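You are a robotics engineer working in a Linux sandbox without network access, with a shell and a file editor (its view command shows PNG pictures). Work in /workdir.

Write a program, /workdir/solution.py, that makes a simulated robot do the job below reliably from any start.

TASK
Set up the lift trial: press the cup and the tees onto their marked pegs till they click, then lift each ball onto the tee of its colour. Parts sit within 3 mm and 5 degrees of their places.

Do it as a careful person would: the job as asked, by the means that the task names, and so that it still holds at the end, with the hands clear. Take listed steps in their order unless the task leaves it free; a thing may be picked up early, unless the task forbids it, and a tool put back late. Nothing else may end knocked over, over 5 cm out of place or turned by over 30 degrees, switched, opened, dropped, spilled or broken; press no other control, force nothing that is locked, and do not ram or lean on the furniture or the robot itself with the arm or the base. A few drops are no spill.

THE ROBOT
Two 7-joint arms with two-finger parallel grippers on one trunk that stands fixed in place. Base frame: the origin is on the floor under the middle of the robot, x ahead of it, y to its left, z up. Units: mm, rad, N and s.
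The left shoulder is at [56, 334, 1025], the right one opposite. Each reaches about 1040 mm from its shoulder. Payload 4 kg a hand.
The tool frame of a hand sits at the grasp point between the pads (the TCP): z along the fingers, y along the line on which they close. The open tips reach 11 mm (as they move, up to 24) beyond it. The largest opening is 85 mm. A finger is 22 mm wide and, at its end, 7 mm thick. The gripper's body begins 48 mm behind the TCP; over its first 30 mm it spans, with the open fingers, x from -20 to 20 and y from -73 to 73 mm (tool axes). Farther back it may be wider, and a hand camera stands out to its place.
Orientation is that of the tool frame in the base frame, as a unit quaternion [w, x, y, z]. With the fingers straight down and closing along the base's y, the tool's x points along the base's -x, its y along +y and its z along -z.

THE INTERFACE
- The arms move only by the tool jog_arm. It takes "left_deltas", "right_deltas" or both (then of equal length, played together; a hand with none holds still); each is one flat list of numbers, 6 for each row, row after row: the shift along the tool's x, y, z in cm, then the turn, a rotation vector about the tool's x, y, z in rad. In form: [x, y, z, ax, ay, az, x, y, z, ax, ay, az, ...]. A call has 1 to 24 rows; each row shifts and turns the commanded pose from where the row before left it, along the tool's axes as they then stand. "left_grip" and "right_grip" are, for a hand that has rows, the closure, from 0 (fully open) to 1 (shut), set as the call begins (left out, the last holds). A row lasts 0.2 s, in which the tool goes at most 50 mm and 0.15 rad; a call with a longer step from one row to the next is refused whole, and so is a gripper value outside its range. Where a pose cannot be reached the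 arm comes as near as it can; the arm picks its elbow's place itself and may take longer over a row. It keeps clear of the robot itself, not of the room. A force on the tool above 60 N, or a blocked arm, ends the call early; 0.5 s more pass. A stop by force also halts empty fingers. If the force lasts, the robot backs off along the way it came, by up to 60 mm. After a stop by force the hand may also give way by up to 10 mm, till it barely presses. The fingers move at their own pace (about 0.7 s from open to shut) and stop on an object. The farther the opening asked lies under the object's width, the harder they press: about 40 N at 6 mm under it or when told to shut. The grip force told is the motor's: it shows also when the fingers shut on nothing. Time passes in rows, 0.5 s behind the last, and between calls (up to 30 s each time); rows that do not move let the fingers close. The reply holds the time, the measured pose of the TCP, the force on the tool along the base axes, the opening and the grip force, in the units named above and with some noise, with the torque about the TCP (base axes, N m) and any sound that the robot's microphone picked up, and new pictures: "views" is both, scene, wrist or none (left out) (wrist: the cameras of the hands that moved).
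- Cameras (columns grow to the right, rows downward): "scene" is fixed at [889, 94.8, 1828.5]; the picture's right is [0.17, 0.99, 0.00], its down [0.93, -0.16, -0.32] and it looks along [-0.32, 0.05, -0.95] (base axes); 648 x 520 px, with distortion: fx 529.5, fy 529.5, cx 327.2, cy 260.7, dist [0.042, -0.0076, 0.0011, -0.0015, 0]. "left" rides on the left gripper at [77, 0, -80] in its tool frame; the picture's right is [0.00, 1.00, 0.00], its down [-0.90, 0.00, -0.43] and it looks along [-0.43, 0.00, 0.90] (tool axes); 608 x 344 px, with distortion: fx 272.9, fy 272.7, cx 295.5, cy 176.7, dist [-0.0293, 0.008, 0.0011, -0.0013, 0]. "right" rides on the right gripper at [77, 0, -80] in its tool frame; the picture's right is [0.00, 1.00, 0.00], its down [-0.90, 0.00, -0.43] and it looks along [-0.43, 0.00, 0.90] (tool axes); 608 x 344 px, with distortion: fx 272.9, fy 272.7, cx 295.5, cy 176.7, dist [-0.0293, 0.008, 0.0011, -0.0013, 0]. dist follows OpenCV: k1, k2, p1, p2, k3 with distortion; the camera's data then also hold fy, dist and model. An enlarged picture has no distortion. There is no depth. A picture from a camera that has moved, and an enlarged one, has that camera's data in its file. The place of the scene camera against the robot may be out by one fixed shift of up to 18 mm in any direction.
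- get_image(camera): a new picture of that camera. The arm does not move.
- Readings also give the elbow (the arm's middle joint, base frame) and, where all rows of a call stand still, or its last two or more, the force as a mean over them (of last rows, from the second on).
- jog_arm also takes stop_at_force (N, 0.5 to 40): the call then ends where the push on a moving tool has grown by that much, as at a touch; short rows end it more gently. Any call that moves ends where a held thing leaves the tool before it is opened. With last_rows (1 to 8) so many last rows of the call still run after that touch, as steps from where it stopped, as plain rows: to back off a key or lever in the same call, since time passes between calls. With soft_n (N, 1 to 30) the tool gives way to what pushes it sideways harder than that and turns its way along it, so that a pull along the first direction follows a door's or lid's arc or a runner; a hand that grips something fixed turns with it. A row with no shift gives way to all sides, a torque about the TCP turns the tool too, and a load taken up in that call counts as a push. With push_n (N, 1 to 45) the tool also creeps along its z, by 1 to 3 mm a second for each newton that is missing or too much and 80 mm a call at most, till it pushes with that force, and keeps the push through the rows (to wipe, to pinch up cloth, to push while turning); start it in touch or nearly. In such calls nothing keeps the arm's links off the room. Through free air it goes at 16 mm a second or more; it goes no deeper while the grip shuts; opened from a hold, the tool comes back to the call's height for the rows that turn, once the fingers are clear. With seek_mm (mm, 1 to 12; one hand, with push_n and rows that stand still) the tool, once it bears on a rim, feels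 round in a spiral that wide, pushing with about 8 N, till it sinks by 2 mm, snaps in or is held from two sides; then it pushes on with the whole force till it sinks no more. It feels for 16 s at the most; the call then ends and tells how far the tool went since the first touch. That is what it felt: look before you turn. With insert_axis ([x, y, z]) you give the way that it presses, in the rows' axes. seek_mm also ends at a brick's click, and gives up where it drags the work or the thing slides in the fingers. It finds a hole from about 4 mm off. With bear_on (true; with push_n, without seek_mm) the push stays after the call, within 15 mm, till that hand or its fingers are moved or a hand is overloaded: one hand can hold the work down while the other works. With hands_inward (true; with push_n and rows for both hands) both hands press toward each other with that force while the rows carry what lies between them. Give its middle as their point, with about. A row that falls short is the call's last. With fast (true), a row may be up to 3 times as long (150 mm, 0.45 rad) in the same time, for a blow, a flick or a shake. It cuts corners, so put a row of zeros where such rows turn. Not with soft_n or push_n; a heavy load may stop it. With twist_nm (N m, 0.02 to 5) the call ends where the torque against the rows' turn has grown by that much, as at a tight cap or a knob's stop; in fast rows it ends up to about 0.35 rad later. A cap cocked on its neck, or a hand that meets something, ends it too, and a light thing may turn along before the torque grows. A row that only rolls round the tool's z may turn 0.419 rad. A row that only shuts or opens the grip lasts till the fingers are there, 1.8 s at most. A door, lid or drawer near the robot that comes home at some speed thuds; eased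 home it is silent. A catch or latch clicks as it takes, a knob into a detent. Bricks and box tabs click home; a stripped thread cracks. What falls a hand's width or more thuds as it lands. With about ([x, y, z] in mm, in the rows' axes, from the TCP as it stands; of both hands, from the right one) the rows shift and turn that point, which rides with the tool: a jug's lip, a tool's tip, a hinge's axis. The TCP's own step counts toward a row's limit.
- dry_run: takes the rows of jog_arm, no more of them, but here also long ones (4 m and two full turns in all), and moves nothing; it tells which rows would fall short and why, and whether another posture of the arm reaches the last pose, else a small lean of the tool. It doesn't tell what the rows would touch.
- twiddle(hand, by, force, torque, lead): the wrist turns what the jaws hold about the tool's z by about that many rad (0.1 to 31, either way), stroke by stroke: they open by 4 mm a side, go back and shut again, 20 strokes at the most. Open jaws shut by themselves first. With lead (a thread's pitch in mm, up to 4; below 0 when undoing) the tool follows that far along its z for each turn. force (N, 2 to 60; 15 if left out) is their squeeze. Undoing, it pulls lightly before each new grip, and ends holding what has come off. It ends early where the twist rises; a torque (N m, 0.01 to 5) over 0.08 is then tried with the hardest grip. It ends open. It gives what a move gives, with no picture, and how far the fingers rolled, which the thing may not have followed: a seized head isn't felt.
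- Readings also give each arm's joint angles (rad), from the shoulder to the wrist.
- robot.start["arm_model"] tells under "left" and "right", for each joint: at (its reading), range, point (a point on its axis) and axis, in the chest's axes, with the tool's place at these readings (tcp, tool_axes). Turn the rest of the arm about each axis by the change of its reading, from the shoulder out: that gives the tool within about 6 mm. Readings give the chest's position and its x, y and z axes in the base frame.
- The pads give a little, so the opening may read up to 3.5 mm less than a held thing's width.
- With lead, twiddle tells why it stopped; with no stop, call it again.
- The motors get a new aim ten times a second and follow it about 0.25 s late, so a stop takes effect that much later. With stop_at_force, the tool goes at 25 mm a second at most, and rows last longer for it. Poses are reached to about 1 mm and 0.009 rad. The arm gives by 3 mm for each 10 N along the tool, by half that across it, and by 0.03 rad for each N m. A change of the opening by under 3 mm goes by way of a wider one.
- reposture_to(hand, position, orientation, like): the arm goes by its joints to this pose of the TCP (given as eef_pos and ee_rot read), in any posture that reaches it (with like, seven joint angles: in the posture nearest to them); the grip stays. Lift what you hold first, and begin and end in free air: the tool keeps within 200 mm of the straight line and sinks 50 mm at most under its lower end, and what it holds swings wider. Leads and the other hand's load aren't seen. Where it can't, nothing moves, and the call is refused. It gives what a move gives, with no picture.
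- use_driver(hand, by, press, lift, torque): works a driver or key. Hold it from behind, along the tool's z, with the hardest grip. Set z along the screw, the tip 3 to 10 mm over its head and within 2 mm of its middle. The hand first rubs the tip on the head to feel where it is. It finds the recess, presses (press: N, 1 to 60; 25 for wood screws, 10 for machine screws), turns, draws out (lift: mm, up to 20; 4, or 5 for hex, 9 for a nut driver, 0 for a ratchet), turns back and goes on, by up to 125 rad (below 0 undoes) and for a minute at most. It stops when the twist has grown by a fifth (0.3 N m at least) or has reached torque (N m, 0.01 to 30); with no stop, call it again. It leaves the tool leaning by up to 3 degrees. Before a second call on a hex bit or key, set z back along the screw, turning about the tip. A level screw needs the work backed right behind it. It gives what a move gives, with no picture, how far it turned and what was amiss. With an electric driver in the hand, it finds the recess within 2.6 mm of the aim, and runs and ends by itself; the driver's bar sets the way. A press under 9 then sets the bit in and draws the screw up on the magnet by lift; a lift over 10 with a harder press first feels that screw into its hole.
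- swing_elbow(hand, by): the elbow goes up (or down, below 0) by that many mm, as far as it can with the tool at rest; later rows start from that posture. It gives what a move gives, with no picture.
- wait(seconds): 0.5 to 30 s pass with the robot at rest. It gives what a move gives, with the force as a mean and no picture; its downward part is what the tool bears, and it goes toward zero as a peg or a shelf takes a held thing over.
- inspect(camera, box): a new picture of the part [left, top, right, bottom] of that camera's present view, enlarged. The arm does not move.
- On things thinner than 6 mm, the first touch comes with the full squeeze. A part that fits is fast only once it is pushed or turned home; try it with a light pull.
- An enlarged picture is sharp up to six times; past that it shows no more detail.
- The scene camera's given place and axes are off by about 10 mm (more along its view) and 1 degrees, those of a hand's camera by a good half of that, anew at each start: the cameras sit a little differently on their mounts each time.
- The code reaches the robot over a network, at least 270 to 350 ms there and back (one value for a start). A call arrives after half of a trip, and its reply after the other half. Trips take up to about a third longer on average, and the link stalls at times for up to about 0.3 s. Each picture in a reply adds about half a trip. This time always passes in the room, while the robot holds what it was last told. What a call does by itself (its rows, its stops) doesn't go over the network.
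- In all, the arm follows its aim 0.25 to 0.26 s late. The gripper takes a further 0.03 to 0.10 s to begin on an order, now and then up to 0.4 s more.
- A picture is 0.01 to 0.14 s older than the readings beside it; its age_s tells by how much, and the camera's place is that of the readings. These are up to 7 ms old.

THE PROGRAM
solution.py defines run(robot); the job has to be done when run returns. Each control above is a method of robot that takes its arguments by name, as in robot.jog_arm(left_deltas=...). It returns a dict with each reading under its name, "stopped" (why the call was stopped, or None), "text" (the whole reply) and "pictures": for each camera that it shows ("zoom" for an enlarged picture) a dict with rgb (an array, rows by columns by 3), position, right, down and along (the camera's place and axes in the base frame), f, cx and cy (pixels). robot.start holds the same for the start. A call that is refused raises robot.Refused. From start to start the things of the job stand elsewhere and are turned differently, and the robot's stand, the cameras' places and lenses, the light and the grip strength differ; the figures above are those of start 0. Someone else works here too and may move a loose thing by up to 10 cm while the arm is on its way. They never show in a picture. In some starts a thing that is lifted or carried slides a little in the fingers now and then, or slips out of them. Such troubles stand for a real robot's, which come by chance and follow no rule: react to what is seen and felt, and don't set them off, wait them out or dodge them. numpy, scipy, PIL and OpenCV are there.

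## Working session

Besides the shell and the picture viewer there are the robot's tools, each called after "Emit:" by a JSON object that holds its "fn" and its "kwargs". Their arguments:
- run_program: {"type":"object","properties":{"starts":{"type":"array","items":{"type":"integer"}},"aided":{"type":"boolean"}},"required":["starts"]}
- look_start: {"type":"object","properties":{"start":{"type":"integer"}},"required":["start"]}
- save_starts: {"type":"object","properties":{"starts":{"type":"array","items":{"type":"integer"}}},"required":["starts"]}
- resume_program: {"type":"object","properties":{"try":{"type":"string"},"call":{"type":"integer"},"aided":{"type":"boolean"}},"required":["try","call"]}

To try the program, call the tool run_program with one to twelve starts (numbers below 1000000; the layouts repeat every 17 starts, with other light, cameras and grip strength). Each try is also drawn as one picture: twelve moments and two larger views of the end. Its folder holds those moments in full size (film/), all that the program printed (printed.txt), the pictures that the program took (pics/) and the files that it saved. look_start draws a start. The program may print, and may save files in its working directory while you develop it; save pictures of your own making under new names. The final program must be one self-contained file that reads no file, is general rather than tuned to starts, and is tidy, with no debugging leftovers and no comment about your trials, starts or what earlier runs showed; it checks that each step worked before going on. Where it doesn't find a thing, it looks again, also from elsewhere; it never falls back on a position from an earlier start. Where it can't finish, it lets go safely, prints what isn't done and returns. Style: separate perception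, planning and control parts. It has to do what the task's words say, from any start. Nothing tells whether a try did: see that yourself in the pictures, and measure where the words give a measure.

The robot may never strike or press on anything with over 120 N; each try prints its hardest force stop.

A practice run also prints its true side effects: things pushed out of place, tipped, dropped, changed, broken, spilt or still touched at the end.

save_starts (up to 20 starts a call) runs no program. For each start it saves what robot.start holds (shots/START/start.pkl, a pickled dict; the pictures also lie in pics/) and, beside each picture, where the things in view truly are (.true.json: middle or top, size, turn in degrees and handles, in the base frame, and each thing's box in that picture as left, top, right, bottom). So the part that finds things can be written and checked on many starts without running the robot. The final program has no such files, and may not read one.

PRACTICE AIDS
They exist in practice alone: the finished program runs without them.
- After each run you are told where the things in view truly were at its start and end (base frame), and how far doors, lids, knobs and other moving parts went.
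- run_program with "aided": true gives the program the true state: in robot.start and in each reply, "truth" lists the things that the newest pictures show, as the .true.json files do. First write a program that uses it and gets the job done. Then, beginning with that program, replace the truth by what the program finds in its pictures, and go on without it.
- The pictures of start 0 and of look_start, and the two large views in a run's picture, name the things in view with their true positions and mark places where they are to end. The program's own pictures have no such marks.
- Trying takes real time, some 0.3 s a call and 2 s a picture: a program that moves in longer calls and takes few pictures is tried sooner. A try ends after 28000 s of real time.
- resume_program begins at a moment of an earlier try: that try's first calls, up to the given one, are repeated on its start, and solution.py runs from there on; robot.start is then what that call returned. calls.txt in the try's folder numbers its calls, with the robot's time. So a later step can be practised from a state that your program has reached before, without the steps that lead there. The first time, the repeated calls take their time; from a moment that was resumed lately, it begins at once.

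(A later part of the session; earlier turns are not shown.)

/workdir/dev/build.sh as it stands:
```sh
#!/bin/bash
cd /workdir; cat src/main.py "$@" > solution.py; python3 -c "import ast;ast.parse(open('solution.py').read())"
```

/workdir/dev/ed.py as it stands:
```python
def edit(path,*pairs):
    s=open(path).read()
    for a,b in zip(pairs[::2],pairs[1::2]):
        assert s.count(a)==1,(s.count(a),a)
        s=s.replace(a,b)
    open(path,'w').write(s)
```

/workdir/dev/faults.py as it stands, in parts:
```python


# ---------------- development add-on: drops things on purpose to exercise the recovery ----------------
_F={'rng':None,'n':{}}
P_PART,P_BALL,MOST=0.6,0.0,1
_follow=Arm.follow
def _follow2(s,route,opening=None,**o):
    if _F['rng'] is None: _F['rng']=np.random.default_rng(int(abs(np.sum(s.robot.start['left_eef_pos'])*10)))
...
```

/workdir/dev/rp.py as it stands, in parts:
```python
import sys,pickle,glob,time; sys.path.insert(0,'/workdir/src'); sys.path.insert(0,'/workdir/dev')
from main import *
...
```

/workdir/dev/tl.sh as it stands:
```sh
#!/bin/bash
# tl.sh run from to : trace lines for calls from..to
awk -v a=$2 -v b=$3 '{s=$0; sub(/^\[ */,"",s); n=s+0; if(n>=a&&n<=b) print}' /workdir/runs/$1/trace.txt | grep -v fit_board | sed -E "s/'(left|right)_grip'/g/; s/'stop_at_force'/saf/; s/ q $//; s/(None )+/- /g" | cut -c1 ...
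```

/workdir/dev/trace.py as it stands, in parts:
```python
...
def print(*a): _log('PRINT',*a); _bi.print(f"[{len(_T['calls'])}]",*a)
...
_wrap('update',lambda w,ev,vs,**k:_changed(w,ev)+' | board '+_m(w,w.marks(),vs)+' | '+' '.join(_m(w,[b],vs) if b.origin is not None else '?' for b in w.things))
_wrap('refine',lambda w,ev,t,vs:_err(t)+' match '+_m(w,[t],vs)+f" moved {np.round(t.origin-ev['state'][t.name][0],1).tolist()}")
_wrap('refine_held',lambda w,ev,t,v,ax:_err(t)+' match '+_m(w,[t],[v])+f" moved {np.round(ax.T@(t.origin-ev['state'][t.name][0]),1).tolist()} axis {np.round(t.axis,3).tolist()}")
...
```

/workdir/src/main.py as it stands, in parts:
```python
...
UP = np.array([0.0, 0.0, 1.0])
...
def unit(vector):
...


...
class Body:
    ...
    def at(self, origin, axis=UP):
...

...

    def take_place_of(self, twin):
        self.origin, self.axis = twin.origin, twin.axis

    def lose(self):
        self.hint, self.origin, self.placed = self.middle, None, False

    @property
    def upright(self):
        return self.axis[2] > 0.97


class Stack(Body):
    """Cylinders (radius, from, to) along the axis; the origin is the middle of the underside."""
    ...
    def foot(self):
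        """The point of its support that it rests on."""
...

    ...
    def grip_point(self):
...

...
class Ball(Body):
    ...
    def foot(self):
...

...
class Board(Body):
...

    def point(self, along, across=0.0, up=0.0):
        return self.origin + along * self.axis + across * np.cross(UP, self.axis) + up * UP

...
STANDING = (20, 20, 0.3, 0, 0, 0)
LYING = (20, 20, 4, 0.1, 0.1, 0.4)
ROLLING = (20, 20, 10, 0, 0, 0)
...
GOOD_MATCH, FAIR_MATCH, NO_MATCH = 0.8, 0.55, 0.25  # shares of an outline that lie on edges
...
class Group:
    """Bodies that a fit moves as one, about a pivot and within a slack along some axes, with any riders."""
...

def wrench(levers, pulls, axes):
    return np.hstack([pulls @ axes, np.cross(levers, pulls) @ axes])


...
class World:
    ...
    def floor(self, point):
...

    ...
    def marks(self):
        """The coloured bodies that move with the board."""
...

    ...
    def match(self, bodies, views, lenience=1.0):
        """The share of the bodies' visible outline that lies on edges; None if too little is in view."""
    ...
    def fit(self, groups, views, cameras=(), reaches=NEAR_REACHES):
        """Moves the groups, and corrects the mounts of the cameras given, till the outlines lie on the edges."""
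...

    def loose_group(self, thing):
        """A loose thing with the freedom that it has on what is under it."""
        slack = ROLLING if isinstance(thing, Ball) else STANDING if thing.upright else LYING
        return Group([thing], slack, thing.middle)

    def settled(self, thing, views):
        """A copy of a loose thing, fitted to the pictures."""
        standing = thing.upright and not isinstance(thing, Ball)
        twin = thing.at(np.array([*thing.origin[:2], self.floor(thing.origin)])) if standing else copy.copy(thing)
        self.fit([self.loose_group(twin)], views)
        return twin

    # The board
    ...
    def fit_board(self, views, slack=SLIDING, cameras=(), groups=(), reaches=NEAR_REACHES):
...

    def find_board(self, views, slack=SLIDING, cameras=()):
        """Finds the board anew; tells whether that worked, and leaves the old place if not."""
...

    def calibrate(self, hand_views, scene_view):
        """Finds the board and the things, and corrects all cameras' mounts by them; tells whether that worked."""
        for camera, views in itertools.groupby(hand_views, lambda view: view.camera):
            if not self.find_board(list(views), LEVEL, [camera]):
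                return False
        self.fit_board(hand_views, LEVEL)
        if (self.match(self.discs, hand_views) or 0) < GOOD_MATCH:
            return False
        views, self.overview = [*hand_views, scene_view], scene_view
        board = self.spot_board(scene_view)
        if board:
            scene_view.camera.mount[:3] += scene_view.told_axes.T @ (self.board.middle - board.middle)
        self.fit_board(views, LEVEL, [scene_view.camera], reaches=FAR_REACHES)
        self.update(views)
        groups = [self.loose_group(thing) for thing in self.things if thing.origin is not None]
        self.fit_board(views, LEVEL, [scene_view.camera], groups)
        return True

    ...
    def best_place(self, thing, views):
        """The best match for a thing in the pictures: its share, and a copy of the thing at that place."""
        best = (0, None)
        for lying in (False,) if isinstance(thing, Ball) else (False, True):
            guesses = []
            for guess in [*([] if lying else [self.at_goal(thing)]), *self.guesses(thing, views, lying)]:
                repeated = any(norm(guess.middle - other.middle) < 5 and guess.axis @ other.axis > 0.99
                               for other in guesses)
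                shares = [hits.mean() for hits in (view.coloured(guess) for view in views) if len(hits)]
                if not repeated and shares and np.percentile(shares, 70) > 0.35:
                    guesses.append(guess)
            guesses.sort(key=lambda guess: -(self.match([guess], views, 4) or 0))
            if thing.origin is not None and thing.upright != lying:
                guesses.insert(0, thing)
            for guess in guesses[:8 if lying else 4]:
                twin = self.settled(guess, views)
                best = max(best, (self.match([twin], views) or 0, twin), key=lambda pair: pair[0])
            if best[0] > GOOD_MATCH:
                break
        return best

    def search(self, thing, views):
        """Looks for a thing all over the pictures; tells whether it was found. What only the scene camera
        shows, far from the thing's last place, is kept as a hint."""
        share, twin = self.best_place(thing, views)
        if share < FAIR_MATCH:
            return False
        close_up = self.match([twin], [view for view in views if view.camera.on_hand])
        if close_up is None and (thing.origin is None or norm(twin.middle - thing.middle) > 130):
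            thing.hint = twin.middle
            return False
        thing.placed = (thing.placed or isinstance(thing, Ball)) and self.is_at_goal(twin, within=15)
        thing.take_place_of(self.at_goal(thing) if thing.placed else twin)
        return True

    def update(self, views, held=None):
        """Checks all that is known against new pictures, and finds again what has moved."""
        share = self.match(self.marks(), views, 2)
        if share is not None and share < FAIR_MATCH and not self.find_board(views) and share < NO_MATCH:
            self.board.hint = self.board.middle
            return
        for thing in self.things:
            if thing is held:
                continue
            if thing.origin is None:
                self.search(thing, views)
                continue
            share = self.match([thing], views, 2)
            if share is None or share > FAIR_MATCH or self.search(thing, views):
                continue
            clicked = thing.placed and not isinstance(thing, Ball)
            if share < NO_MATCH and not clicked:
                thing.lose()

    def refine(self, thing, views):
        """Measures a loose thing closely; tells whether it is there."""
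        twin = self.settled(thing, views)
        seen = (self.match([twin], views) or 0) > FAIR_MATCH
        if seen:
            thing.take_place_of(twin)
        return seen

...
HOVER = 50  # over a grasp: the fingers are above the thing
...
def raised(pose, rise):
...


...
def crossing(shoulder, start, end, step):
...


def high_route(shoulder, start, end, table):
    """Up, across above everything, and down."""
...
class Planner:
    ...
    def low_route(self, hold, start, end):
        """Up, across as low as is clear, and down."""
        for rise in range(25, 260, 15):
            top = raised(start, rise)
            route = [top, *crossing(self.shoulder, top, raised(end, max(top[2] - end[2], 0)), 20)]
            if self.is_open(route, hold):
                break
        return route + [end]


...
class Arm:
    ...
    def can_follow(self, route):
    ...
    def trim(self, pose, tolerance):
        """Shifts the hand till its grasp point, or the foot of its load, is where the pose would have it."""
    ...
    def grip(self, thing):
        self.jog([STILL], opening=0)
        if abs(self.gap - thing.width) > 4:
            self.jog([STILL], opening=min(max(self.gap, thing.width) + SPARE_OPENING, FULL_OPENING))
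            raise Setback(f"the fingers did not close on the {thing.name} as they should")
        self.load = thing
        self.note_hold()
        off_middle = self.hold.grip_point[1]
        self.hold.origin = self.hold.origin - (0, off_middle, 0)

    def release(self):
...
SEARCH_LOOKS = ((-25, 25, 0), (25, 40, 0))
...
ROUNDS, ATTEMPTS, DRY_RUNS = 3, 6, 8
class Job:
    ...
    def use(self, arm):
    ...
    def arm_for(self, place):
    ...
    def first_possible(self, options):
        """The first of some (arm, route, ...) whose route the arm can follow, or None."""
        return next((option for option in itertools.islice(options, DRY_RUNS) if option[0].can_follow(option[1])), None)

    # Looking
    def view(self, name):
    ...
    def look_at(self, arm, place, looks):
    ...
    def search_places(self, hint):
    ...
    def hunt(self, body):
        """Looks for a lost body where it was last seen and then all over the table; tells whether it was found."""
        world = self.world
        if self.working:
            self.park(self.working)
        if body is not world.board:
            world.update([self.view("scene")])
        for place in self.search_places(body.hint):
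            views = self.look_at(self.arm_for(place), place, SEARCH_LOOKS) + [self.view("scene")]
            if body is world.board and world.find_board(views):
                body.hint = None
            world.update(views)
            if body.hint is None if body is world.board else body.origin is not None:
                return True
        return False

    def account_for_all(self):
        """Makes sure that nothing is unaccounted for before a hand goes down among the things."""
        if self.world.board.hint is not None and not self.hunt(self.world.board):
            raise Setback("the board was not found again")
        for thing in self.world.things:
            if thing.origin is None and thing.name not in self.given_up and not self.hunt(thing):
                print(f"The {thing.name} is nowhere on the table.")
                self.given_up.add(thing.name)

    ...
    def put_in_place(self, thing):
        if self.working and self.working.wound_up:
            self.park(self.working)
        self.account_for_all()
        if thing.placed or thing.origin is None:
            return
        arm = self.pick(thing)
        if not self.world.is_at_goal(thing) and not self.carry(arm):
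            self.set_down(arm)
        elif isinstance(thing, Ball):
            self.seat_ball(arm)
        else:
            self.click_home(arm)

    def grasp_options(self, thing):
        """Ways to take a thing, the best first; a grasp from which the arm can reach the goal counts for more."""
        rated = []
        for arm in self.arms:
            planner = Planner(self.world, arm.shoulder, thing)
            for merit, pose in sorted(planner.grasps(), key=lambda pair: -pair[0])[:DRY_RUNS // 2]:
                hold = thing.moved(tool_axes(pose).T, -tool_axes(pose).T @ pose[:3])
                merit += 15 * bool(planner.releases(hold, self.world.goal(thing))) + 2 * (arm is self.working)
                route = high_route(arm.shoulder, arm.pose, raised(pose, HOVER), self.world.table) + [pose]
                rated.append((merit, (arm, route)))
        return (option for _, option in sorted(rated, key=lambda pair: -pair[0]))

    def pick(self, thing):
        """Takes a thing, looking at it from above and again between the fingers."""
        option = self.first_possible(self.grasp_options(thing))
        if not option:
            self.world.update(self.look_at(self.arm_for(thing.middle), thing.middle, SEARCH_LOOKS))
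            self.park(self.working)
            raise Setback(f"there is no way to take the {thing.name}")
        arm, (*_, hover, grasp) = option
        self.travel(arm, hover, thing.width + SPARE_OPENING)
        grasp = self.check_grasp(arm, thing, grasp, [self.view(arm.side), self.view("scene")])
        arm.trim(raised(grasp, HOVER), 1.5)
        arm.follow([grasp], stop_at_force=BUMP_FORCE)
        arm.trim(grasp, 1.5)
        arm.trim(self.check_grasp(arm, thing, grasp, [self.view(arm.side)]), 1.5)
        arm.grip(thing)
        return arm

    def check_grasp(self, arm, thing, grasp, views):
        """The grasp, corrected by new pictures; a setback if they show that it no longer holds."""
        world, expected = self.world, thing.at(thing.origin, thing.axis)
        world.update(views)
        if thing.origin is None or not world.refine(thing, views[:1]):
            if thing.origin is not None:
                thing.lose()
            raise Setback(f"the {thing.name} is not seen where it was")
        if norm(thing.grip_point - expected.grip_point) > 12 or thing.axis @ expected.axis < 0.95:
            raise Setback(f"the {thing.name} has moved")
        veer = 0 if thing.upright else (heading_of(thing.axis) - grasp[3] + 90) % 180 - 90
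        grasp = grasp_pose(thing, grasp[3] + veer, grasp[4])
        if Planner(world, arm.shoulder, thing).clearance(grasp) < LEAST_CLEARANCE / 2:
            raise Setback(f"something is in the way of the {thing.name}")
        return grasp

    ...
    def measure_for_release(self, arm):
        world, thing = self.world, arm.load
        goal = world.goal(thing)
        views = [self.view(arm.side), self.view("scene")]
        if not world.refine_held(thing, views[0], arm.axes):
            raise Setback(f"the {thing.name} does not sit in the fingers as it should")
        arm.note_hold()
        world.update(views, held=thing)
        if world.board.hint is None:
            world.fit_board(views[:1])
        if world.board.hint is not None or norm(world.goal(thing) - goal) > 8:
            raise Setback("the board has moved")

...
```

View /workdir/v/a.png

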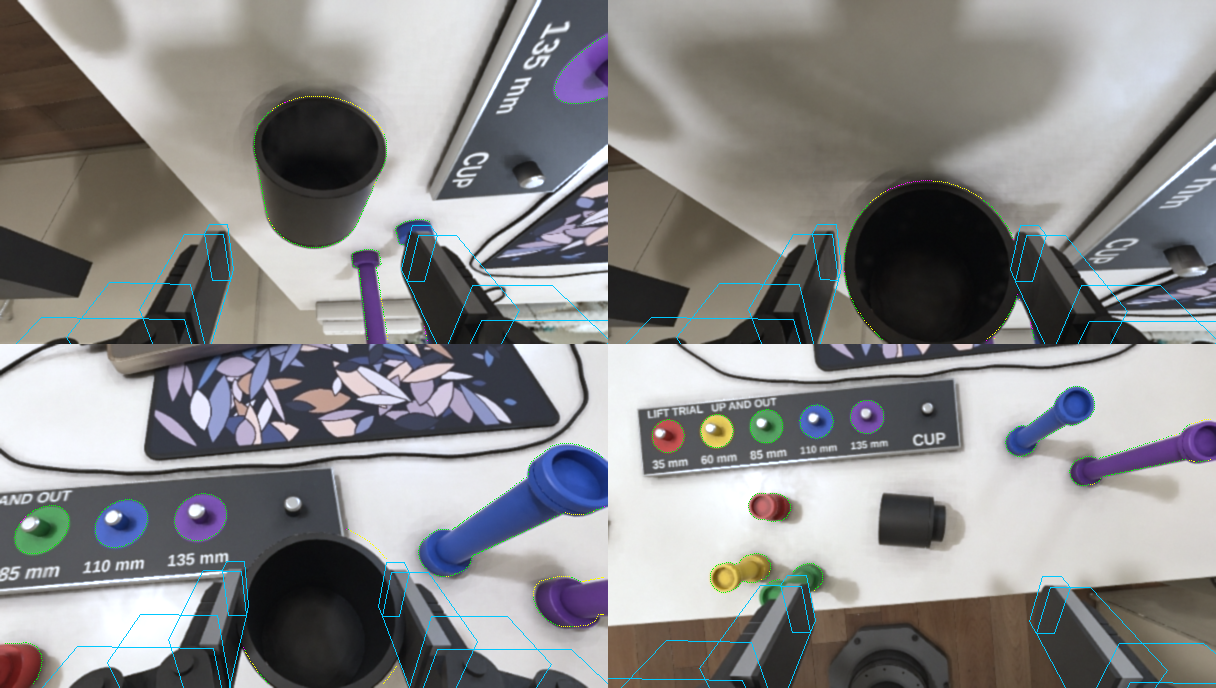

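```bash
cd /workdir && cp src/main.py /tmp/main_before.py && cat > /tmp/e.py <<'E'
import sys; sys.path.insert(0,'/workdir/dev')
from ed import edit
edit('/workdir/src/main.py',
# lost property
'''    def lose(self):
        self.hint, self.origin, self.placed = self.middle, None, False

''','''    def lose(self):
        self.hint, self.origin, self.placed = self.middle, None, False

    @property
    def lost(self):
        return self.origin is None

''',
'''    def point(self, along, across=0.0, up=0.0):
''','''    def lose(self):
        self.hint = self.middle

    @property
    def lost(self):
        return self.origin is None or self.hint is not None

    def point(self, along, across=0.0, up=0.0):
''',
# lying fits
'''    def loose_group(self, thing):
        """A loose thing with the freedom that it has on what is under it."""
        slack = ROLLING if isinstance(thing, Ball) else STANDING if thing.upright else LYING
        return Group([thing], slack, thing.middle)

    def settled(self, thing, views):
        """A copy of a loose thing, fitted to the pictures."""
        standing = thing.upright and not isinstance(thing, Ball)
        twin = thing.at(np.array([*thing.origin[:2], self.floor(thing.origin)])) if standing else copy.copy(thing)
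        self.fit([self.loose_group(twin)], views)
        return twin
''','''    def settled(self, thing, views, turning=True):
        """A copy of a loose thing, fitted to the pictures; a lying one may be kept from turning."""
        standing = thing.upright and not isinstance(thing, Ball)
        twin = thing.at(np.array([*thing.origin[:2], self.floor(thing.origin)])) if standing else copy.copy(thing)
        self.fit([loose_group(twin, turning)], views)
        return twin.at(twin.origin + max(self.table - twin.foot[2], 0) * UP, twin.axis)
''',
'''def wrench(levers, pulls, axes):
''','''def loose_group(thing, turning=True):
    """A loose thing with the freedom that it has on what is under it."""
    slack = ROLLING if isinstance(thing, Ball) else LYING if turning and not thing.upright else STANDING
    return Group([thing], slack, thing.middle)


def wrench(levers, pulls, axes):
''',
'''[self.loose_group(thing) for thing in self.things if thing.origin is not None]''','''[loose_group(thing) for thing in self.things if not thing.lost]''',
'''    def refine(self, thing, views):
        """Measures a loose thing closely; tells whether it is there."""
        twin = self.settled(thing, views)
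''','''    def refine(self, thing, views, turning):
        """Measures a loose thing closely; tells whether it is there."""
        twin = self.settled(thing, views, turning)
''',
# board check
'''        share = self.match(self.marks(), views, 2)
        if share is not None and share < FAIR_MATCH and not self.find_board(views) and share < NO_MATCH:
            self.board.hint = self.board.middle
            return
        for thing in self.things:
            if thing is held:
                continue
            if thing.origin is None:
''','''        self.check_board(views)
        for thing in self.things:
            if self.board.lost or thing is held:
                continue
            if thing.lost:
''',
'''    def calibrate(self, hand_views, scene_view):
''','''    def check_board(self, views):
        """Finds the board again if the pictures show that it has moved; it is lost if that fails."""
        share = self.match(self.marks(), views, 2)
        if share is None and not self.board.lost:
            return
        if (share or 0) > FAIR_MATCH or self.find_board(views):
            self.board.hint = None
        elif (share or 0) < NO_MATCH:
            self.board.lose()

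    def calibrate(self, hand_views, scene_view):
''',
'''            if thing.origin is not None and thing.upright != lying:''','''            if not thing.lost and thing.upright != lying:''',
'''        if close_up is None and (thing.origin is None or norm''','''        if close_up is None and (thing.lost or norm''',
'''        if body is not world.board:
            world.update([self.view("scene")])
        for place in self.search_places(body.hint):
            views = self.look_at(self.arm_for(place), place, SEARCH_LOOKS) + [self.view("scene")]
            if body is world.board and world.find_board(views):
                body.hint = None
            world.update(views)
            if body.hint is None if body is world.board else body.origin is not None:
                return True
        return False
''','''        world.update([self.view("scene")])
        for place in self.search_places(body.hint):
            world.update(self.look_at(self.arm_for(place), place, SEARCH_LOOKS) + [self.view("scene")])
            if not body.lost:
                return True
        return False
''',
'''        if self.world.board.hint is not None and not self.hunt(self.world.board):''','''        if self.world.board.lost and not self.hunt(self.world.board):''',
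'''            if thing.origin is None and thing.name not in self.given_up''','''            if thing.lost and thing.name not in self.given_up''',
'''        if thing.placed or thing.origin is None:''','''        if thing.placed or thing.lost:''',
'''        if world.board.hint is None:
            world.fit_board(views[:1])
        if world.board.hint is not None or norm''','''        if not world.board.lost:
            world.fit_board(views[:1])
        if world.board.lost or norm''',
# lazily built routes
'''        """The first of some (arm, route, ...) whose route the arm can follow, or None."""
        return next((option for option in itertools.islice(options, DRY_RUNS) if option[0].can_follow(option[1])), None)
''','''        """The first of some pairs (arm, route) whose route the arm can follow, or None."""
        for arm, route in itertools.islice(options, DRY_RUNS):
            self.use(arm)
            if arm.can_follow(route):
                return arm, route
        return None
''',
'''                route = high_route(arm.shoulder, arm.pose, raised(pose, HOVER), self.world.table) + [pose]
                rated.append((merit, (arm, route)))
        return (option for _, option in sorted(rated, key=lambda pair: -pair[0]))
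''','''                rated.append((merit, arm, pose))
        for _, arm, pose in sorted(rated, key=lambda option: -option[0]):
            yield arm, high_route(arm.shoulder, arm.pose, raised(pose, HOVER), self.world.table) + [pose]
''',
'''grasp = self.check_grasp(arm, thing, grasp, [self.view(arm.side), self.view("scene")])''','''grasp = self.check_grasp(arm, thing, grasp, [self.view(arm.side), self.view("scene")], turning=True)''',
'''arm.trim(self.check_grasp(arm, thing, grasp, [self.view(arm.side)]), 1.5)''','''arm.trim(self.check_grasp(arm, thing, grasp, [self.view(arm.side)], turning=False), 1.5)''',
'''    def check_grasp(self, arm, thing, grasp, views):''','''    def check_grasp(self, arm, thing, grasp, views, turning):''',
'''        if thing.origin is None or not world.refine(thing, views[:1]):
            if thing.origin is not None:
''','''        if thing.lost or not world.refine(thing, views[:1], turning):
            if not thing.lost:
''',
# pads align the thing
'''        off_middle = self.hold.grip_point[1]
        self.hold.origin = self.hold.origin - (0, off_middle, 0)
''','''        self.hold = self.hold.squared()
''',
'''    def take_place_of(self, twin):
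''','''    def squared(self):
        """A copy of a thing that is given in tool axes, centred and lined up between the pads."""
        return self.at(self.origin * (1, 0, 1), unit(self.axis * (1, 0, 1)))

    def take_place_of(self, twin):
''',
# bow
'''        """Up, across as low as is clear, and down."""
        for rise in range(25, 260, 15):
            top = raised(start, rise)
            route = [top, *crossing(self.shoulder, top, raised(end, max(top[2] - end[2], 0)), 20)]
''','''        """Up, across as low as is clear (straight, or in a bow toward the robot), and down."""
        for rise, bow in itertools.product(range(25, 260, 15), (0, 45)):
            top, over = raised(start, rise), raised(end, max(start[2] + rise - end[2], 0))
            via = (top + over) / 2 - (bow, 0, 0, 0, 0)
            route = [top, *crossing(self.shoulder, top, via, 20), *crossing(self.shoulder, via, over, 20)]
''')
E
dev/py /tmp/e.py && sed -i "s/_wrap('refine',lambda w,ev,t,vs:/_wrap('refine',lambda w,ev,t,vs,*a:/" dev/trace.py && sed -i 's/^P_PART,P_BALL,MOST=.*/P_PART,P_BALL,MOST=0.0,0.5,1/' dev/faults.py && dev/build.sh dev/trace.py dev/faults.py && grep -n "origin is" src/main.py; python3 -m pyflakes src/main.py 2>&1 | head
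```

```text
51:    """A rigid thing with an origin and an axis. The origin is None while its place is not known."""
79:        return self.origin is None
87:    """Cylinders (radius, from, to) along the axis; the origin is the middle of the underside."""
134:    """A ball; the origin is its middle."""
168:    """The trial board; the origin is the foot of the red peg and the axis runs along the pegs."""
177:        return self.origin is None or self.hint is not None
547:                if other.origin is not None and other.name != body.name]
python3.13: No module named pyflakes
```

Emit:
{"fn": "run_program", "kwargs": {"starts": [120,121,122,123], "aided": true}}

```text
start 120: the program ran to its end; ended at 1384 s after 911 calls; force stops 0; side effects: trial ball green on the floor; trial ball blue on the floor; trial ball purple on the floor; picture: runs/015_start120/film.png
truly, at the start (base frame, mm): trial board middle [737.0, -14.0, 741.0], turned -92.0 degrees; practice ball middle [682.0, 303.0, 764.0], turned -168.0 degrees; practice ball middle [631.0, 262.0, 764.0], turned -168.0 degrees; practice ball middle [669.0, 362.0, 764.0], turned -168.0 degrees; practice ball middle [619.0, 320.0, 764.0], turned -168.0 degrees; practice ball middle [694.0, 244.0, 764.0], turned -168.0 degrees; red tee middle [652.0, -37.0, 748.0], turned -96.0 degrees; yellow tee middle [641.0, 99.0, 760.0], turned -77.0 degrees; green tee middle [645.0, -141.0, 773.0], turned -88.0 degrees; blue tee middle [757.0, -262.0, 785.0], turned -87.0 degrees; purple tee middle [695.0, -254.0, 798.0], turned -93.0 degrees; catch cup middle [598.0, -215.0, 763.0], turned -100.0 degrees; ball rest middle [654.0, 297.0, 738.0], turned -78.0 degrees
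truly, at the end (base frame, mm): trial board middle [737.0, -14.0, 741.0], turned -92.0 degrees; practice ball middle [745.0, 136.0, 793.0], turned -162.0 degrees; practice ball middle [743.0, 78.0, 818.0], turned -162.0 degrees; practice ball middle [65.0, 726.0, 20.0], turned -72.0 degrees; practice ball middle [133.0, -752.0, 20.0], turned 133.0 degrees; red tee middle [745.0, 136.0, 759.0], turned -78.0 degrees; yellow tee middle [743.0, 78.0, 771.0], turned -83.0 degrees; green tee middle [742.0, 20.0, 784.0], turned -79.0 degrees; blue tee middle [740.0, -38.0, 796.0], turned -56.0 degrees; purple tee middle [738.0, -96.0, 809.0], turned -83.0 degrees; catch cup middle [736.0, -164.0, 774.0], turned -129.0 degrees; ball rest middle [654.0, 297.0, 738.0], turned -78.0 degrees
truly, parts that move: space bar slides from 0 (shut) to 1 (open) mm: -0 at the start, -0 to -0 on the way, -0 at the end; laptop power button slides from 0 (shut) to 1 (open) mm: -0 at the start, -0 to -0 on the way, -0 at the end; enter key slides from 0 (shut) to 1 (open) mm: -0 at the start, -0 to -0 on the way, -0 at the end
[228] Setback: the green ball slipped out of the fingers.
[303] The green ball is nowhere on the table.
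[317] Setback: the blue ball slipped out of the fingers.
[388] The blue ball is nowhere on the table.
[402] Setback: the purple ball slipped out of the fingers.
[472] The purple ball is nowhere on the table.
[551] The green ball is nowhere on the table.
[619] The blue ball is nowhere on the table.
[687] The purple ball is nowhere on the table.
[766] The green ball is nowhere on the table.
[834] The blue ball is nowhere on the table.
[902] The purple ball is nowhere on the table.
[911] Not in place: green ball, blue ball, purple ball.

start 121: the program ran to its end; ended at 1004 s after 610 calls; force stops 0; side effects: trial ball green on the floor; picture: runs/015_start121/film.png
truly, at the start (base frame, mm): trial board middle [733.0, 8.0, 741.0], turned -91.0 degrees; practice ball middle [653.0, 317.0, 764.0], turned 179.0 degrees; practice ball middle [594.0, 288.0, 764.0], turned 179.0 degrees; practice ball middle [654.0, 377.0, 764.0], turned 179.0 degrees; practice ball middle [595.0, 348.0, 764.0], turned 179.0 degrees; practice ball middle [651.0, 257.0, 764.0], turned 179.0 degrees; red tee middle [637.0, -55.0, 748.0], turned -108.0 degrees; yellow tee middle [578.0, 65.0, 760.0], turned -73.0 degrees; green tee middle [570.0, -17.0, 773.0], turned -76.0 degrees; blue tee middle [758.0, -248.0, 785.0], turned -122.0 degrees; purple tee middle [739.0, -355.0, 798.0], turned -106.0 degrees; catch cup middle [590.0, -206.0, 763.0], turned -72.0 degrees; ball rest middle [624.0, 318.0, 738.0], turned -91.0 degrees
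truly, at the end (base frame, mm): trial board middle [733.0, 8.0, 741.0], turned -91.0 degrees; practice ball middle [740.0, 158.0, 793.0], turned 8.0 degrees; practice ball middle [739.0, 100.0, 818.0], turned 158.0 degrees; practice ball middle [737.0, -16.0, 868.0], turned -159.0 degrees; practice ball middle [736.0, -74.0, 893.0], turned 159.0 degrees; yellow tee middle [739.0, 100.0, 771.0], turned -88.0 degrees; green tee middle [738.0, 42.0, 784.0], turned -79.0 degrees; blue tee middle [737.0, -16.0, 796.0], turned -104.0 degrees; purple tee middle [736.0, -74.0, 809.0], turned -81.0 degrees; catch cup middle [735.0, -142.0, 774.0], turned -69.0 degrees; ball rest middle [621.0, 317.0, 738.0], turned -92.0 degrees
truly, parts that move: space bar slides from 0 (shut) to 1 (open) mm: -0 at the start, -0 to -0 on the way, -0 at the end; laptop power button slides from 0 (shut) to 1 (open) mm: -0 at the start, -0 to -0 on the way, -0 at the end
[161] Setback: the red ball slipped out of the fingers.
[180] Setback: the left hand was stopped: stopped in row 2 (left hand): the force on the tool changed by as much as was asked; the commanded pose now lies on the row's line, as far along as the tool got.
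[189] Setback: the left hand was stopped: stopped in row 2 (left hand): the force on the tool changed by as much as was asked; the commanded pose now lies on the row's line, as far along as the tool got.
[199] Setback: the left hand was stopped: stopped in row 2 (left hand): the force on the tool changed by as much as was asked; the commanded pose now lies on the row's line, as far along as the tool got.
[208] Setback: the left hand was stopped: stopped in row 2 (left hand): the force on the tool changed by as much as was asked; the commanded pose now lies on the row's line, as far along as the tool got.
[217] Setback: the left hand was stopped: stopped in row 2 (left hand): the force on the tool changed by as much as was asked; the commanded pose now lies on the row's line, as far along as the tool got.
[234] Setback: the yellow ball slipped out of the fingers.
[284] Setback: the green ball slipped out of the fingers.
[355] The green ball is nowhere on the table.
[358] Setback: the right hand fell short.
[359] Setback: the right hand fell short.
[397] Setback: the purple ball slipped out of the fingers.
[503] The green ball is nowhere on the table.
[601] The green ball is nowhere on the table.
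[610] Not in place: green ball.

start 122: the program ran to its end; ended at 521 s after 312 calls; force stops 0; side effects: none; picture: runs/015_start122/film.png
truly, at the start (base frame, mm): trial board middle [747.0, 4.0, 741.0], turned -89.0 degrees; practice ball middle [679.0, 347.0, 764.0], turned -156.0 degrees; practice ball middle [638.0, 296.0, 764.0], turned -156.0 degrees; practice ball middle [654.0, 402.0, 764.0], turned -156.0 degrees; practice ball middle [613.0, 351.0, 764.0], turned -156.0 degrees; practice ball middle [703.0, 293.0, 764.0], turned -156.0 degrees; red tee middle [651.0, 23.0, 748.0], turned -70.0 degrees; yellow tee middle [593.0, 58.0, 760.0], turned -109.0 degrees; green tee middle [662.0, -56.0, 773.0], turned -105.0 degrees; blue tee middle [659.0, -142.0, 785.0], turned -84.0 degrees; purple tee middle [703.0, -292.0, 798.0], turned -107.0 degrees; catch cup middle [622.0, -266.0, 763.0], turned -69.0 degrees; ball rest middle [652.0, 335.0, 738.0], turned -66.0 degrees
truly, at the end (base frame, mm): trial board middle [747.0, 4.0, 741.0], turned -89.0 degrees; practice ball middle [748.0, 154.0, 793.0], turned -163.0 degrees; practice ball middle [749.0, 96.0, 818.0], turned -152.0 degrees; practice ball middle [750.0, 38.0, 843.0], turned 134.0 degrees; practice ball middle [751.0, -20.0, 868.0], turned 119.0 degrees; practice ball middle [752.0, -78.0, 893.0], turned 168.0 degrees; red tee middle [748.0, 154.0, 759.0], turned -26.0 degrees; yellow tee middle [749.0, 96.0, 771.0], turned -112.0 degrees; green tee middle [750.0, 38.0, 784.0], turned -71.0 degrees; blue tee middle [751.0, -20.0, 796.0], turned -78.0 degrees; purple tee middle [752.0, -78.0, 809.0], turned -91.0 degrees; catch cup middle [753.0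, -146.0, 774.0], turned -110.0 degrees; ball rest middle [652.0, 335.0, 738.0], turned -66.0 degrees
truly, parts that move: space bar slides from 0 (shut) to 1 (open) mm: -0 at the start, -0 to -0 on the way, -0 at the end; laptop power button slides from 0 (shut) to 1 (open) mm: -0 at the start, -0 to -0 on the way, -0 at the end
[246] Setback: the blue ball slipped out of the fingers.
[312] The lift trial is set up.

start 123: the program ran to its end; ended at 535 s after 295 calls; force stops 0; side effects: none; picture: runs/015_start123/film.png
truly, at the start (base frame, mm): trial board middle [728.0, 1.0, 741.0], turned -91.0 degrees; practice ball middle [751.0, 363.0, 764.0], turned -162.0 degrees; practice ball middle [706.0, 316.0, 764.0], turned -162.0 degrees; practice ball middle [733.0, 420.0, 764.0], turned -162.0 degrees; practice ball middle [687.0, 373.0, 764.0], turned -162.0 degrees; practice ball middle [770.0, 306.0, 764.0], turned -162.0 degrees; red tee middle [645.0, -19.0, 748.0], turned -87.0 degrees; yellow tee middle [636.0, 70.0, 760.0], turned -90.0 degrees; green tee middle [581.0, 1.0, 773.0], turned -114.0 degrees; blue tee middle [626.0, -136.0, 785.0], turned -78.0 degrees; purple tee middle [691.0, -309.0, 798.0], turned -78.0 degrees; catch cup middle [601.0, -210.0, 763.0], turned -78.0 degrees; ball rest middle [724.0, 354.0, 738.0], turned -72.0 degrees
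truly, at the end (base frame, mm): trial board middle [728.0, 1.0, 741.0], turned -91.0 degrees; practice ball middle [736.0, 151.0, 793.0], turned -160.0 degrees; practice ball middle [734.0, 93.0, 818.0], turned 157.0 degrees; practice ball middle [733.0, 35.0, 843.0], turned 136.0 degrees; practice ball middle [731.0, -23.0, 868.0], turned 146.0 degrees; practice ball middle [730.0, -81.0, 893.0], turned 158.0 degrees; red tee middle [736.0, 151.0, 759.0], turned -169.0 degrees; yellow tee middle [734.0, 93.0, 771.0], turned -93.0 degrees; green tee middle [733.0, 35.0, 784.0], turned -118.0 degrees; blue tee middle [731.0, -23.0, 796.0], turned -72.0 degrees; purple tee middle [730.0, -81.0, 809.0], turned -60.0 degrees; catch cup middle [728.0, -149.0, 774.0], turned -70.0 degrees; ball rest middle [723.0, 353.0, 738.0], turned -72.0 degrees
truly, parts that move: space bar slides from 0 (shut) to 1 (open) mm: -0 at the start, -0 to -0 on the way, -0 at the end
[188] Setback: the yellow ball slipped out of the fingers.
[295] The lift trial is set up.
```

```bash
cd /workdir && grep -h DROP runs/015*/trace.txt; dev/tl.sh 015_start121 156 192 200; dev/tl.sh 015_start121 353 362 200;  dev/tl.sh 015_start120 222 232 200
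```

```text
[225 t=416.2] DROP green ball 14 19
[314 t=543.6] DROP blue ball 5 24
[399 t=668.7] DROP purple ball 21 23
[158 t=310.4] DROP red ball 10 17
[231 t=447.7] DROP yellow ball 11 14
[281 t=524.8] DROP green ball 12 19
[394 t=692.5] DROP purple ball 9 24
[243 t=414.9] DROP blue ball 14 21
[185 t=350.1] DROP yellow ball 12 13
[156 t=308.1] ev51 update - 0.1s  | board - | 0.96 - 0.41 0.24 0.05 - None
[156 t=308.1] ev52 refine True 0.1s red ball:[-0.5, -1.4, -0.7] match 1.00 moved [-0.1, -0.3, 0.5]
[157 t=310.4] jog left 1 {g: 1.0} [650.9, 311.9, 770.5] gap 39.7 F [0.7, 1.0, -0.2]
[158 t=310.4] DROP red ball 10 17
[159 t=313.9] jog left 10 {} [676.6, 250.4, 822.2] gap 39.7 F [0.1, 0.7, -0.3] q [0.1, 0.3, 0.1, -0.5]
[160 t=315.3] jog left 2 {g: 0.36} [682.6, 234.3, 823.8] gap 54.0 F [0.0, 0.2, -0.3]
[161 t=316.8] jog left 1 {g: 1.0} [682.5, 233.9, 823.6] gap 0.0 F [0.1, -0.3, -0.4]
[161 t=316.8] PRINT Setback: the red ball slipped out of the fingers.
[162 t=318.1] jog left 2 {} [681.3, 234.8, 874.7] gap 0.0 F [0.0, -0.8, -0.7]
[163 t=320.4] ===== red ball
[164 t=321.8] jog left 2 {} [683.3, 234.2, 958.3] gap 0.0 F [0.6, 0.6, -1.0]
[165 t=324.2] jog left 8 {g: 0.0} [498.7, 428.3, 1023.9] gap 85.1 F [-0.5, -0.7, -0.4] q [-0.6, -0.2, 0.6, 0.4]
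[166 t=326.6] reposture_to left [498.6, 428.3, 1024.2] [-0.565, 0.065, -0.244, 2.021, -0.265, 0.565, 0.517]
[167 t=326.6] ev53 update - 0.2s  | board 0.96 | ? 0.90 0.95 0.93 0.93 1.00 - 0.95 0.95
[169 t=330.0] jog left 6 {g: 0.0} [665.7, 347.6, 957.1] gap 85.1 F [0.7, -0.8, 0.1] q [-0.3, -0.1, 0.7, 0.6]
[172 t=333.7] jog left 8 {g: 0.0} [616.5, 299.8, 960.5] gap 85.1 F [-0.1, 0.4, 0.7] q [0.9, -0.0, 0.3, -0.6]
[174 t=333.7] ev54 update - 0.5s red ball:[-0.8, -1.0, 1.4] | board 0.79 | 0.94 0.70 0.83 0.76 0.78 0.93 0.92 0.92 0.92 0.72 0.95
[176 t=341.0] jog left 14 {g: 0.38} [695.0, 335.2, 807.1] gap 53.2 F [0.9, 0.7, 0.0] q [-0.5, -0.1, 0.4, 1.0]
[178 t=341.0] ev55 update - 0.2s  | board 0.90 | 0.96 0.96 0.76 0.99 0.62 0.93 - 0.95 0.95
[178 t=341.0] ev56 refine True 0.0s red ball:[-0.6, -0.6, 0.6] match 0.99 moved [0.2, 0.4, -0.9]
[179 t=343.8] jog left 2 {} [692.3, 336.8, 808.0] gap 53.2 F [-0.8, -0.3, 0.6]
[180 t=347.0] jog left 2 {saf: 8} [693.5, 337.9, 765.1] gap 53.2 F [0.1, -0.1, 0.1] q  stopped in row 2 (left hand): the force on the tool changed by as much as was asked; the commanded pose now li
[180 t=347.0] PRINT Setback: the left hand was stopped: stopped in row 2 (left hand): the force on the tool changed by as much as was asked; the commanded pose now lies on the row's line, as far along
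[181 t=348.3] jog left 2 {} [692.0, 338.3, 815.2] gap 53.2 F [0.0, 0.8, 0.4]
[182 t=350.7] ===== red ball
[184 t=355.0] jog left 4 {} [693.0, 337.1, 958.4] gap 53.2 F [0.5, -1.1, 0.0]
[185 t=361.2] jog left 23 {g: 0.38} [696.8, 331.4, 809.6] gap 53.2 F [-0.4, -0.2, -0.3] q [0.7, -0.2, 1.4, -1.8]
[187 t=361.2] ev57 update - 0.2s  | board 0.96 | 0.86 0.49 0.55 0.47 - 0.93 - 0.95 0.95
[187 t=361.2] ev58 refine True 0.0s red ball:[0.1, -1.3, 0.6] match 0.99 moved [0.7, -0.7, 0.0]
[188 t=364.2] jog left 2 {} [698.5, 330.2, 807.2] gap 53.2 F [0.1, -0.4, 0.7]
[189 t=367.3] jog left 2 {saf: 8} [698.3, 330.0, 764.9] gap 53.8 F [-0.6, -0.6, 1.8] q  stopped in row 2 (left hand): the force on the tool changed by as much as was asked; the commanded pose now li
[189 t=367.3] PRINT Setback: the left hand was stopped: stopped in row 2 (left hand): the force on the tool changed by as much as was asked; the commanded pose now lies on the row's line, as far along
[190 t=368.6] jog left 2 {} [698.6, 328.5, 815.3] gap 53.1 F [0.4, -0.4, -0.7]
[191 t=370.9] ===== red ball
[353 t=623.6] jog right 8 {g: 0.0} [605.8, -534.8, 958.9] gap 85.2 F [-1.5, -0.2, 0.1] q [-0.8, 0.0, 0.3, 0.7]
[355 t=623.6] ev92 update - 0.3s  | board 0.91 | 0.81 0.90 ? 0.89 0.85 0.93 - 0.92 0.92
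[355 t=623.6] PRINT The green ball is nowhere on the table.
[355 t=623.6] ===== blue ball
[357 t=633.1] jog right 24 {g: 0.38} [587.0, 339.8, 875.0] gap 53.5 F [-0.6, -0.4, -0.1] q [-0.2, 0.2, 0.9, -0.1]
[358 t=634.3] jog right 1 {g: 0.38} [593.8, 348.9, 839.8] gap 53.5 F [0.1, 0.4, 4.4]
[358 t=634.3] PRINT Setback: the right hand fell short.
[359 t=635.6] jog right 2 {} [588.8, 344.1, 877.6] gap 53.5 F [0.5, 0.2, -0.3]
[359 t=635.6] PRINT Setback: the right hand fell short.
[360 t=638.0] ===== blue ball
[362 t=641.7] jog right 2 {} [578.8, 329.0, 957.8] gap 53.5 F [0.7, -0.3, -1.3]
[222 t=413.3] jog left 2 {saf: 8} [662.2, 360.9, 770.9] gap 53.0 F [0.0, -0.5, -0.9]
[223 t=413.3] ev69 update - 0.1s  | board - | - 0.99 - 0.23 - None
[223 t=413.3] ev70 refine True 0.1s green ball:[-1.4, 1.0, -0.7] match 0.99 moved [-0.1, 0.1, 0.0]
[224 t=416.2] jog left 1 {g: 1.0} [662.0, 360.6, 770.8] gap 39.5 F [-0.5, 0.0, 0.3]
[225 t=416.2] DROP green ball 14 19
[226 t=420.6] jog left 14 {} [688.1, 140.4, 857.4] gap 39.5 F [0.2, -0.6, -0.2] q [-0.3, 0.1, 0.3, 0.3]
[227 t=421.9] jog left 2 {g: 0.36} [692.2, 101.6, 866.3] gap 54.0 F [-0.1, 0.2, -0.4] q  heard: thud
[228 t=423.6] jog left 1 {g: 1.0} [692.7, 101.7, 866.3] gap 0.1 F [0.9, -1.0, 0.7] q  heard: thud, thud
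[228 t=423.6] PRINT Setback: the green ball slipped out of the fingers.
[229 t=424.9] jog left 2 {} [694.0, 102.3, 917.9] gap 0.1 F [-0.1, 0.0, 0.8]
[230 t=427.2] ===== green ball
[231 t=428.3] jog left 1 {} [694.7, 102.9, 958.3] gap 0.1 F [0.3, -0.1, -0.4]
[232 t=431.6] jog left 11 {g: 0.0} [497.6, 432.5, 1024.0] gap 85.1 F [0.2, -0.1, 0.1] q [-0.2, -0.3, 0.6, 0.5]
```

```bash
cd /workdir; grep -l "left the tool" runs/*/*.txt runs/*/*.pkl 2>/dev/null | head; cat > /tmp/a.py <<'E'
import json,glob,numpy as np
for f in sorted(glob.glob('shots/*/pics/*scene*.true.json'))[:4]:
    d=json.load(open(f)); d=d if isinstance(d,list) else d.get('things',d)
    for t in d:
        if 'rest' in t['name']: print(t); r=t
    B=np.array([t['centre'] if 'centre' in t else t['middle'] for t in d if t['name']=='practice ball'])
    a=np.radians(r['yaw']); Rm=np.array([[np.cos(a),np.sin(a)],[-np.sin(a),np.cos(a)]])
    print(((B[:,:2]-r['centre'][:2])@Rm.T).round(0).tolist())
E
dev/py /tmp/a.py; for r in 015_start122:243:262 015_start123:185:200 015_start121:231:246 015_start121:394:412; do IFS=: read a b c <<< $r; dev/tl.sh $a $b $c 150 | grep -v "update\|reposture\|=====" | sed -n '3,4p;$p'; done
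```

```text
runs/007_start1/printed.txt
runs/014_start100/trace.txt
runs/014_start100/trace.pkl
[245 t=420.3] jog left 2 {g: 0.36} [686.7, 95.0, 877.3] gap 53.9 F [1.3, -0.3, -0.1] q  heard: thud
[246 t=421.7] jog left 1 {g: 1.0} [686.3, 95.0, 876.9] gap 0.2 F [0.2, -0.2, -0.9]
[261 t=445.1] jog left 8 {g: 0.38} [680.8, 130.8, 807.0] gap 53.2 F [0.2, 0.0, 0.6] q [0.4, -0.1, 0.2, -0.4]
[187 t=355.3] jog left 1 {g: 0.36} [694.0, 140.1, 855.3] gap 54.1 F [-0.7, 0.3, 0.3]
[188 t=356.8] jog left 1 {g: 1.0} [693.9, 140.1, 855.4] gap 0.0 F [-0.4, 1.0, 0.0]
[199 t=374.5] jog left 8 {g: 0.0} [611.4, 124.5, 960.1] gap 84.9 F [-1.3, 0.6, -0.9] q [0.9, -0.1, 0.3, -0.6]
[233 t=452.6] jog left 2 {g: 0.36} [698.4, 147.9, 852.5] gap 54.2 F [0.1, 0.0, -0.2] q  heard: thud
[234 t=454.2] jog left 1 {g: 1.0} [698.2, 147.8, 853.6] gap 0.2 F [-0.3, -0.3, 0.4]
[245 t=471.4] jog left 8 {g: 0.0} [589.1, 151.1, 958.9] gap 85.1 F [0.4, 0.1, 0.4] q [0.9, 0.1, 0.3, -0.7]
[396 t=697.2] jog right 2 {g: 0.36} [625.1, 87.5, 856.4] gap 54.1 F [-0.7, 0.2, -0.1]
[397 t=698.9] jog right 1 {g: 1.0} [625.0, 87.5, 856.3] gap 0.1 F [0.4, 0.9, -0.4]
[412 t=724.9] jog left 9 {g: 0.38} [627.1, 123.3, 806.5] gap 53.4 F [0.2, -0.7, 0.0] q [0.0, -0.1, 0.0, 0.1]Traceback (most recent call last):
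  File "/tmp/a.py", line 7, in <module>
    a=np.radians(r['yaw']); Rm=np.array([[np.cos(a),np.sin(a)],[-np.sin(a),np.cos(a)]])
                 ^
NameError: name 'r' is not defined
```

```bash
cd /workdir && grep -n -B12 -A6 "left the tool" runs/007_start1/printed.txt | cut -c1-260 | head -60; grep -n "left the tool" runs/014_start100/trace.txt | cut -c1-300; ls shots/0/pics; cat shots/0/pics/*scene*.true.json | head -c 1500
```

```text
1-===== catch cup 0
2-  psi 34.90700490724272 0
3-  grip  catch cup rel [ -0.5   0.2 -25. ] tilt 0 yaw -100.0 at [598.0, -216.0, 763.0] gap 56.0 t 20.2
4-  psi 14.764086428000704 -40
5-  lift1 catch cup rel [ -0.6   0.2 -25.7] tilt 0 yaw -100.0 at [598.0, -216.0, 787.0] gap 56.0 t 21.4
6-  lift2 catch cup rel [  0.   -0.4 -25. ] tilt 0 yaw -100.0 at [597.0, -216.0, 918.0] gap 56.0 t 23.3
7:  !! 25.6 thud stopped in row 5 (right hand): the held thing left the tool; the commanded pose is now the measured one
8:   >> ['heard: thud', 'stopped in row 5 (right hand): the held thing left the tool; the commanded pose is now the measured one']
9-  carry catch cup rel [ -91.9  -22.4 -180.6] tilt 0 yaw -97.0 at [632.0, -189.0, 763.0] gap 0.0 t 25.6
10-  SLIPPED catch cup rel [ -91.9  -22.4 -180.6] tilt 0 yaw -97.0 at [632.0, -189.0, 763.0] gap 0.0 t 25.6
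11-===== catch cup 1
12-  psi 7.384468920532244 20
13-  grip  catch cup rel [  0.9   0.6 -24.8] tilt 0 yaw -97.0 at [633.0, -189.0, 763.0] gap 55.6 t 39.9
14-  psi 14.764086428000704 -40
217:[242 t=440.9] jog right 12 {} [717.2, -191.0, 968.3] gap 0.0 F [0.3, -0.8, -0.1] q [-0.1, 0.1, 0.6, -0.1] stopped in row 12 (right hand): the held thing left the tool; the commanded pose is now the measured one
000_left.json
000_left.png
000_left.true.json
000_right.json
000_right.png
000_right.true.json
000_scene.json
000_scene.png
000_scene.true.json
{"time_s": 0.0, "things": [{"name": "trial board", "centre": [743.0, 7.0, 741.0], "size": [370.0, 80.0, 23.0], "yaw": -90.0, "tilt": 0, "foot_top_z": [730.0, 753.0], "box": [178, 333, 367, 406]}, {"name": "practice ball", "centre": [765.0, 347.0, 764.0], "size": [40.0, 40.0, 40.0], "yaw": -177.0, "tilt": 0, "foot_top_z": [744.0, 784.0], "box": [433, 338, 453, 358]}, {"name": "practice ball", "centre": [709.0, 314.0, 764.0], "size": [40.0, 40.0, 40.0], "yaw": -177.0, "tilt": 0, "foot_top_z": [744.0, 784.0], "box": [410, 314, 429, 333]}, {"name": "practice ball", "centre": [762.0, 407.0, 764.0], "size": [40.0, 40.0, 40.0], "yaw": -177.0, "tilt": 0, "foot_top_z": [744.0, 784.0], "box": [461, 331, 482, 351]}, {"name": "practice ball", "centre": [706.0, 374.0, 764.0], "size": [40.0, 40.0, 40.0], "yaw": -177.0, "tilt": 0, "foot_top_z": [744.0, 784.0], "box": [438, 307, 458, 327]}, {"name": "practice ball", "centre": [769.0, 287.0, 764.0], "size": [40.0, 40.0, 40.0], "yaw": -177.0, "tilt": 0, "foot_top_z": [744.0, 784.0], "box": [404, 345, 424, 365]}, {"name": "red tee", "centre": [655.0, 6.0, 748.0], "size": [32.0, 32.0, 35.0], "yaw": -80.0, "tilt": 0, "foot_top_z": [730.0, 765.0], "box": [258, 317, 275, 335]}, {"name": "yellow tee", "centre":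 [646.0, 111.0, 760.0], "size": [32.0, 32.0, 60.0], "yaw": -110.0, "tilt": 0, "foot_top_z": [730.0, 790.0], "box": [309, 301, 324, 321]}, {"name": "green tee", "centre": [591.0, 6.0, 773.0], "size": [32.0, 32.0, 85.0], "yaw": -73.0, "tilt": 0,
```

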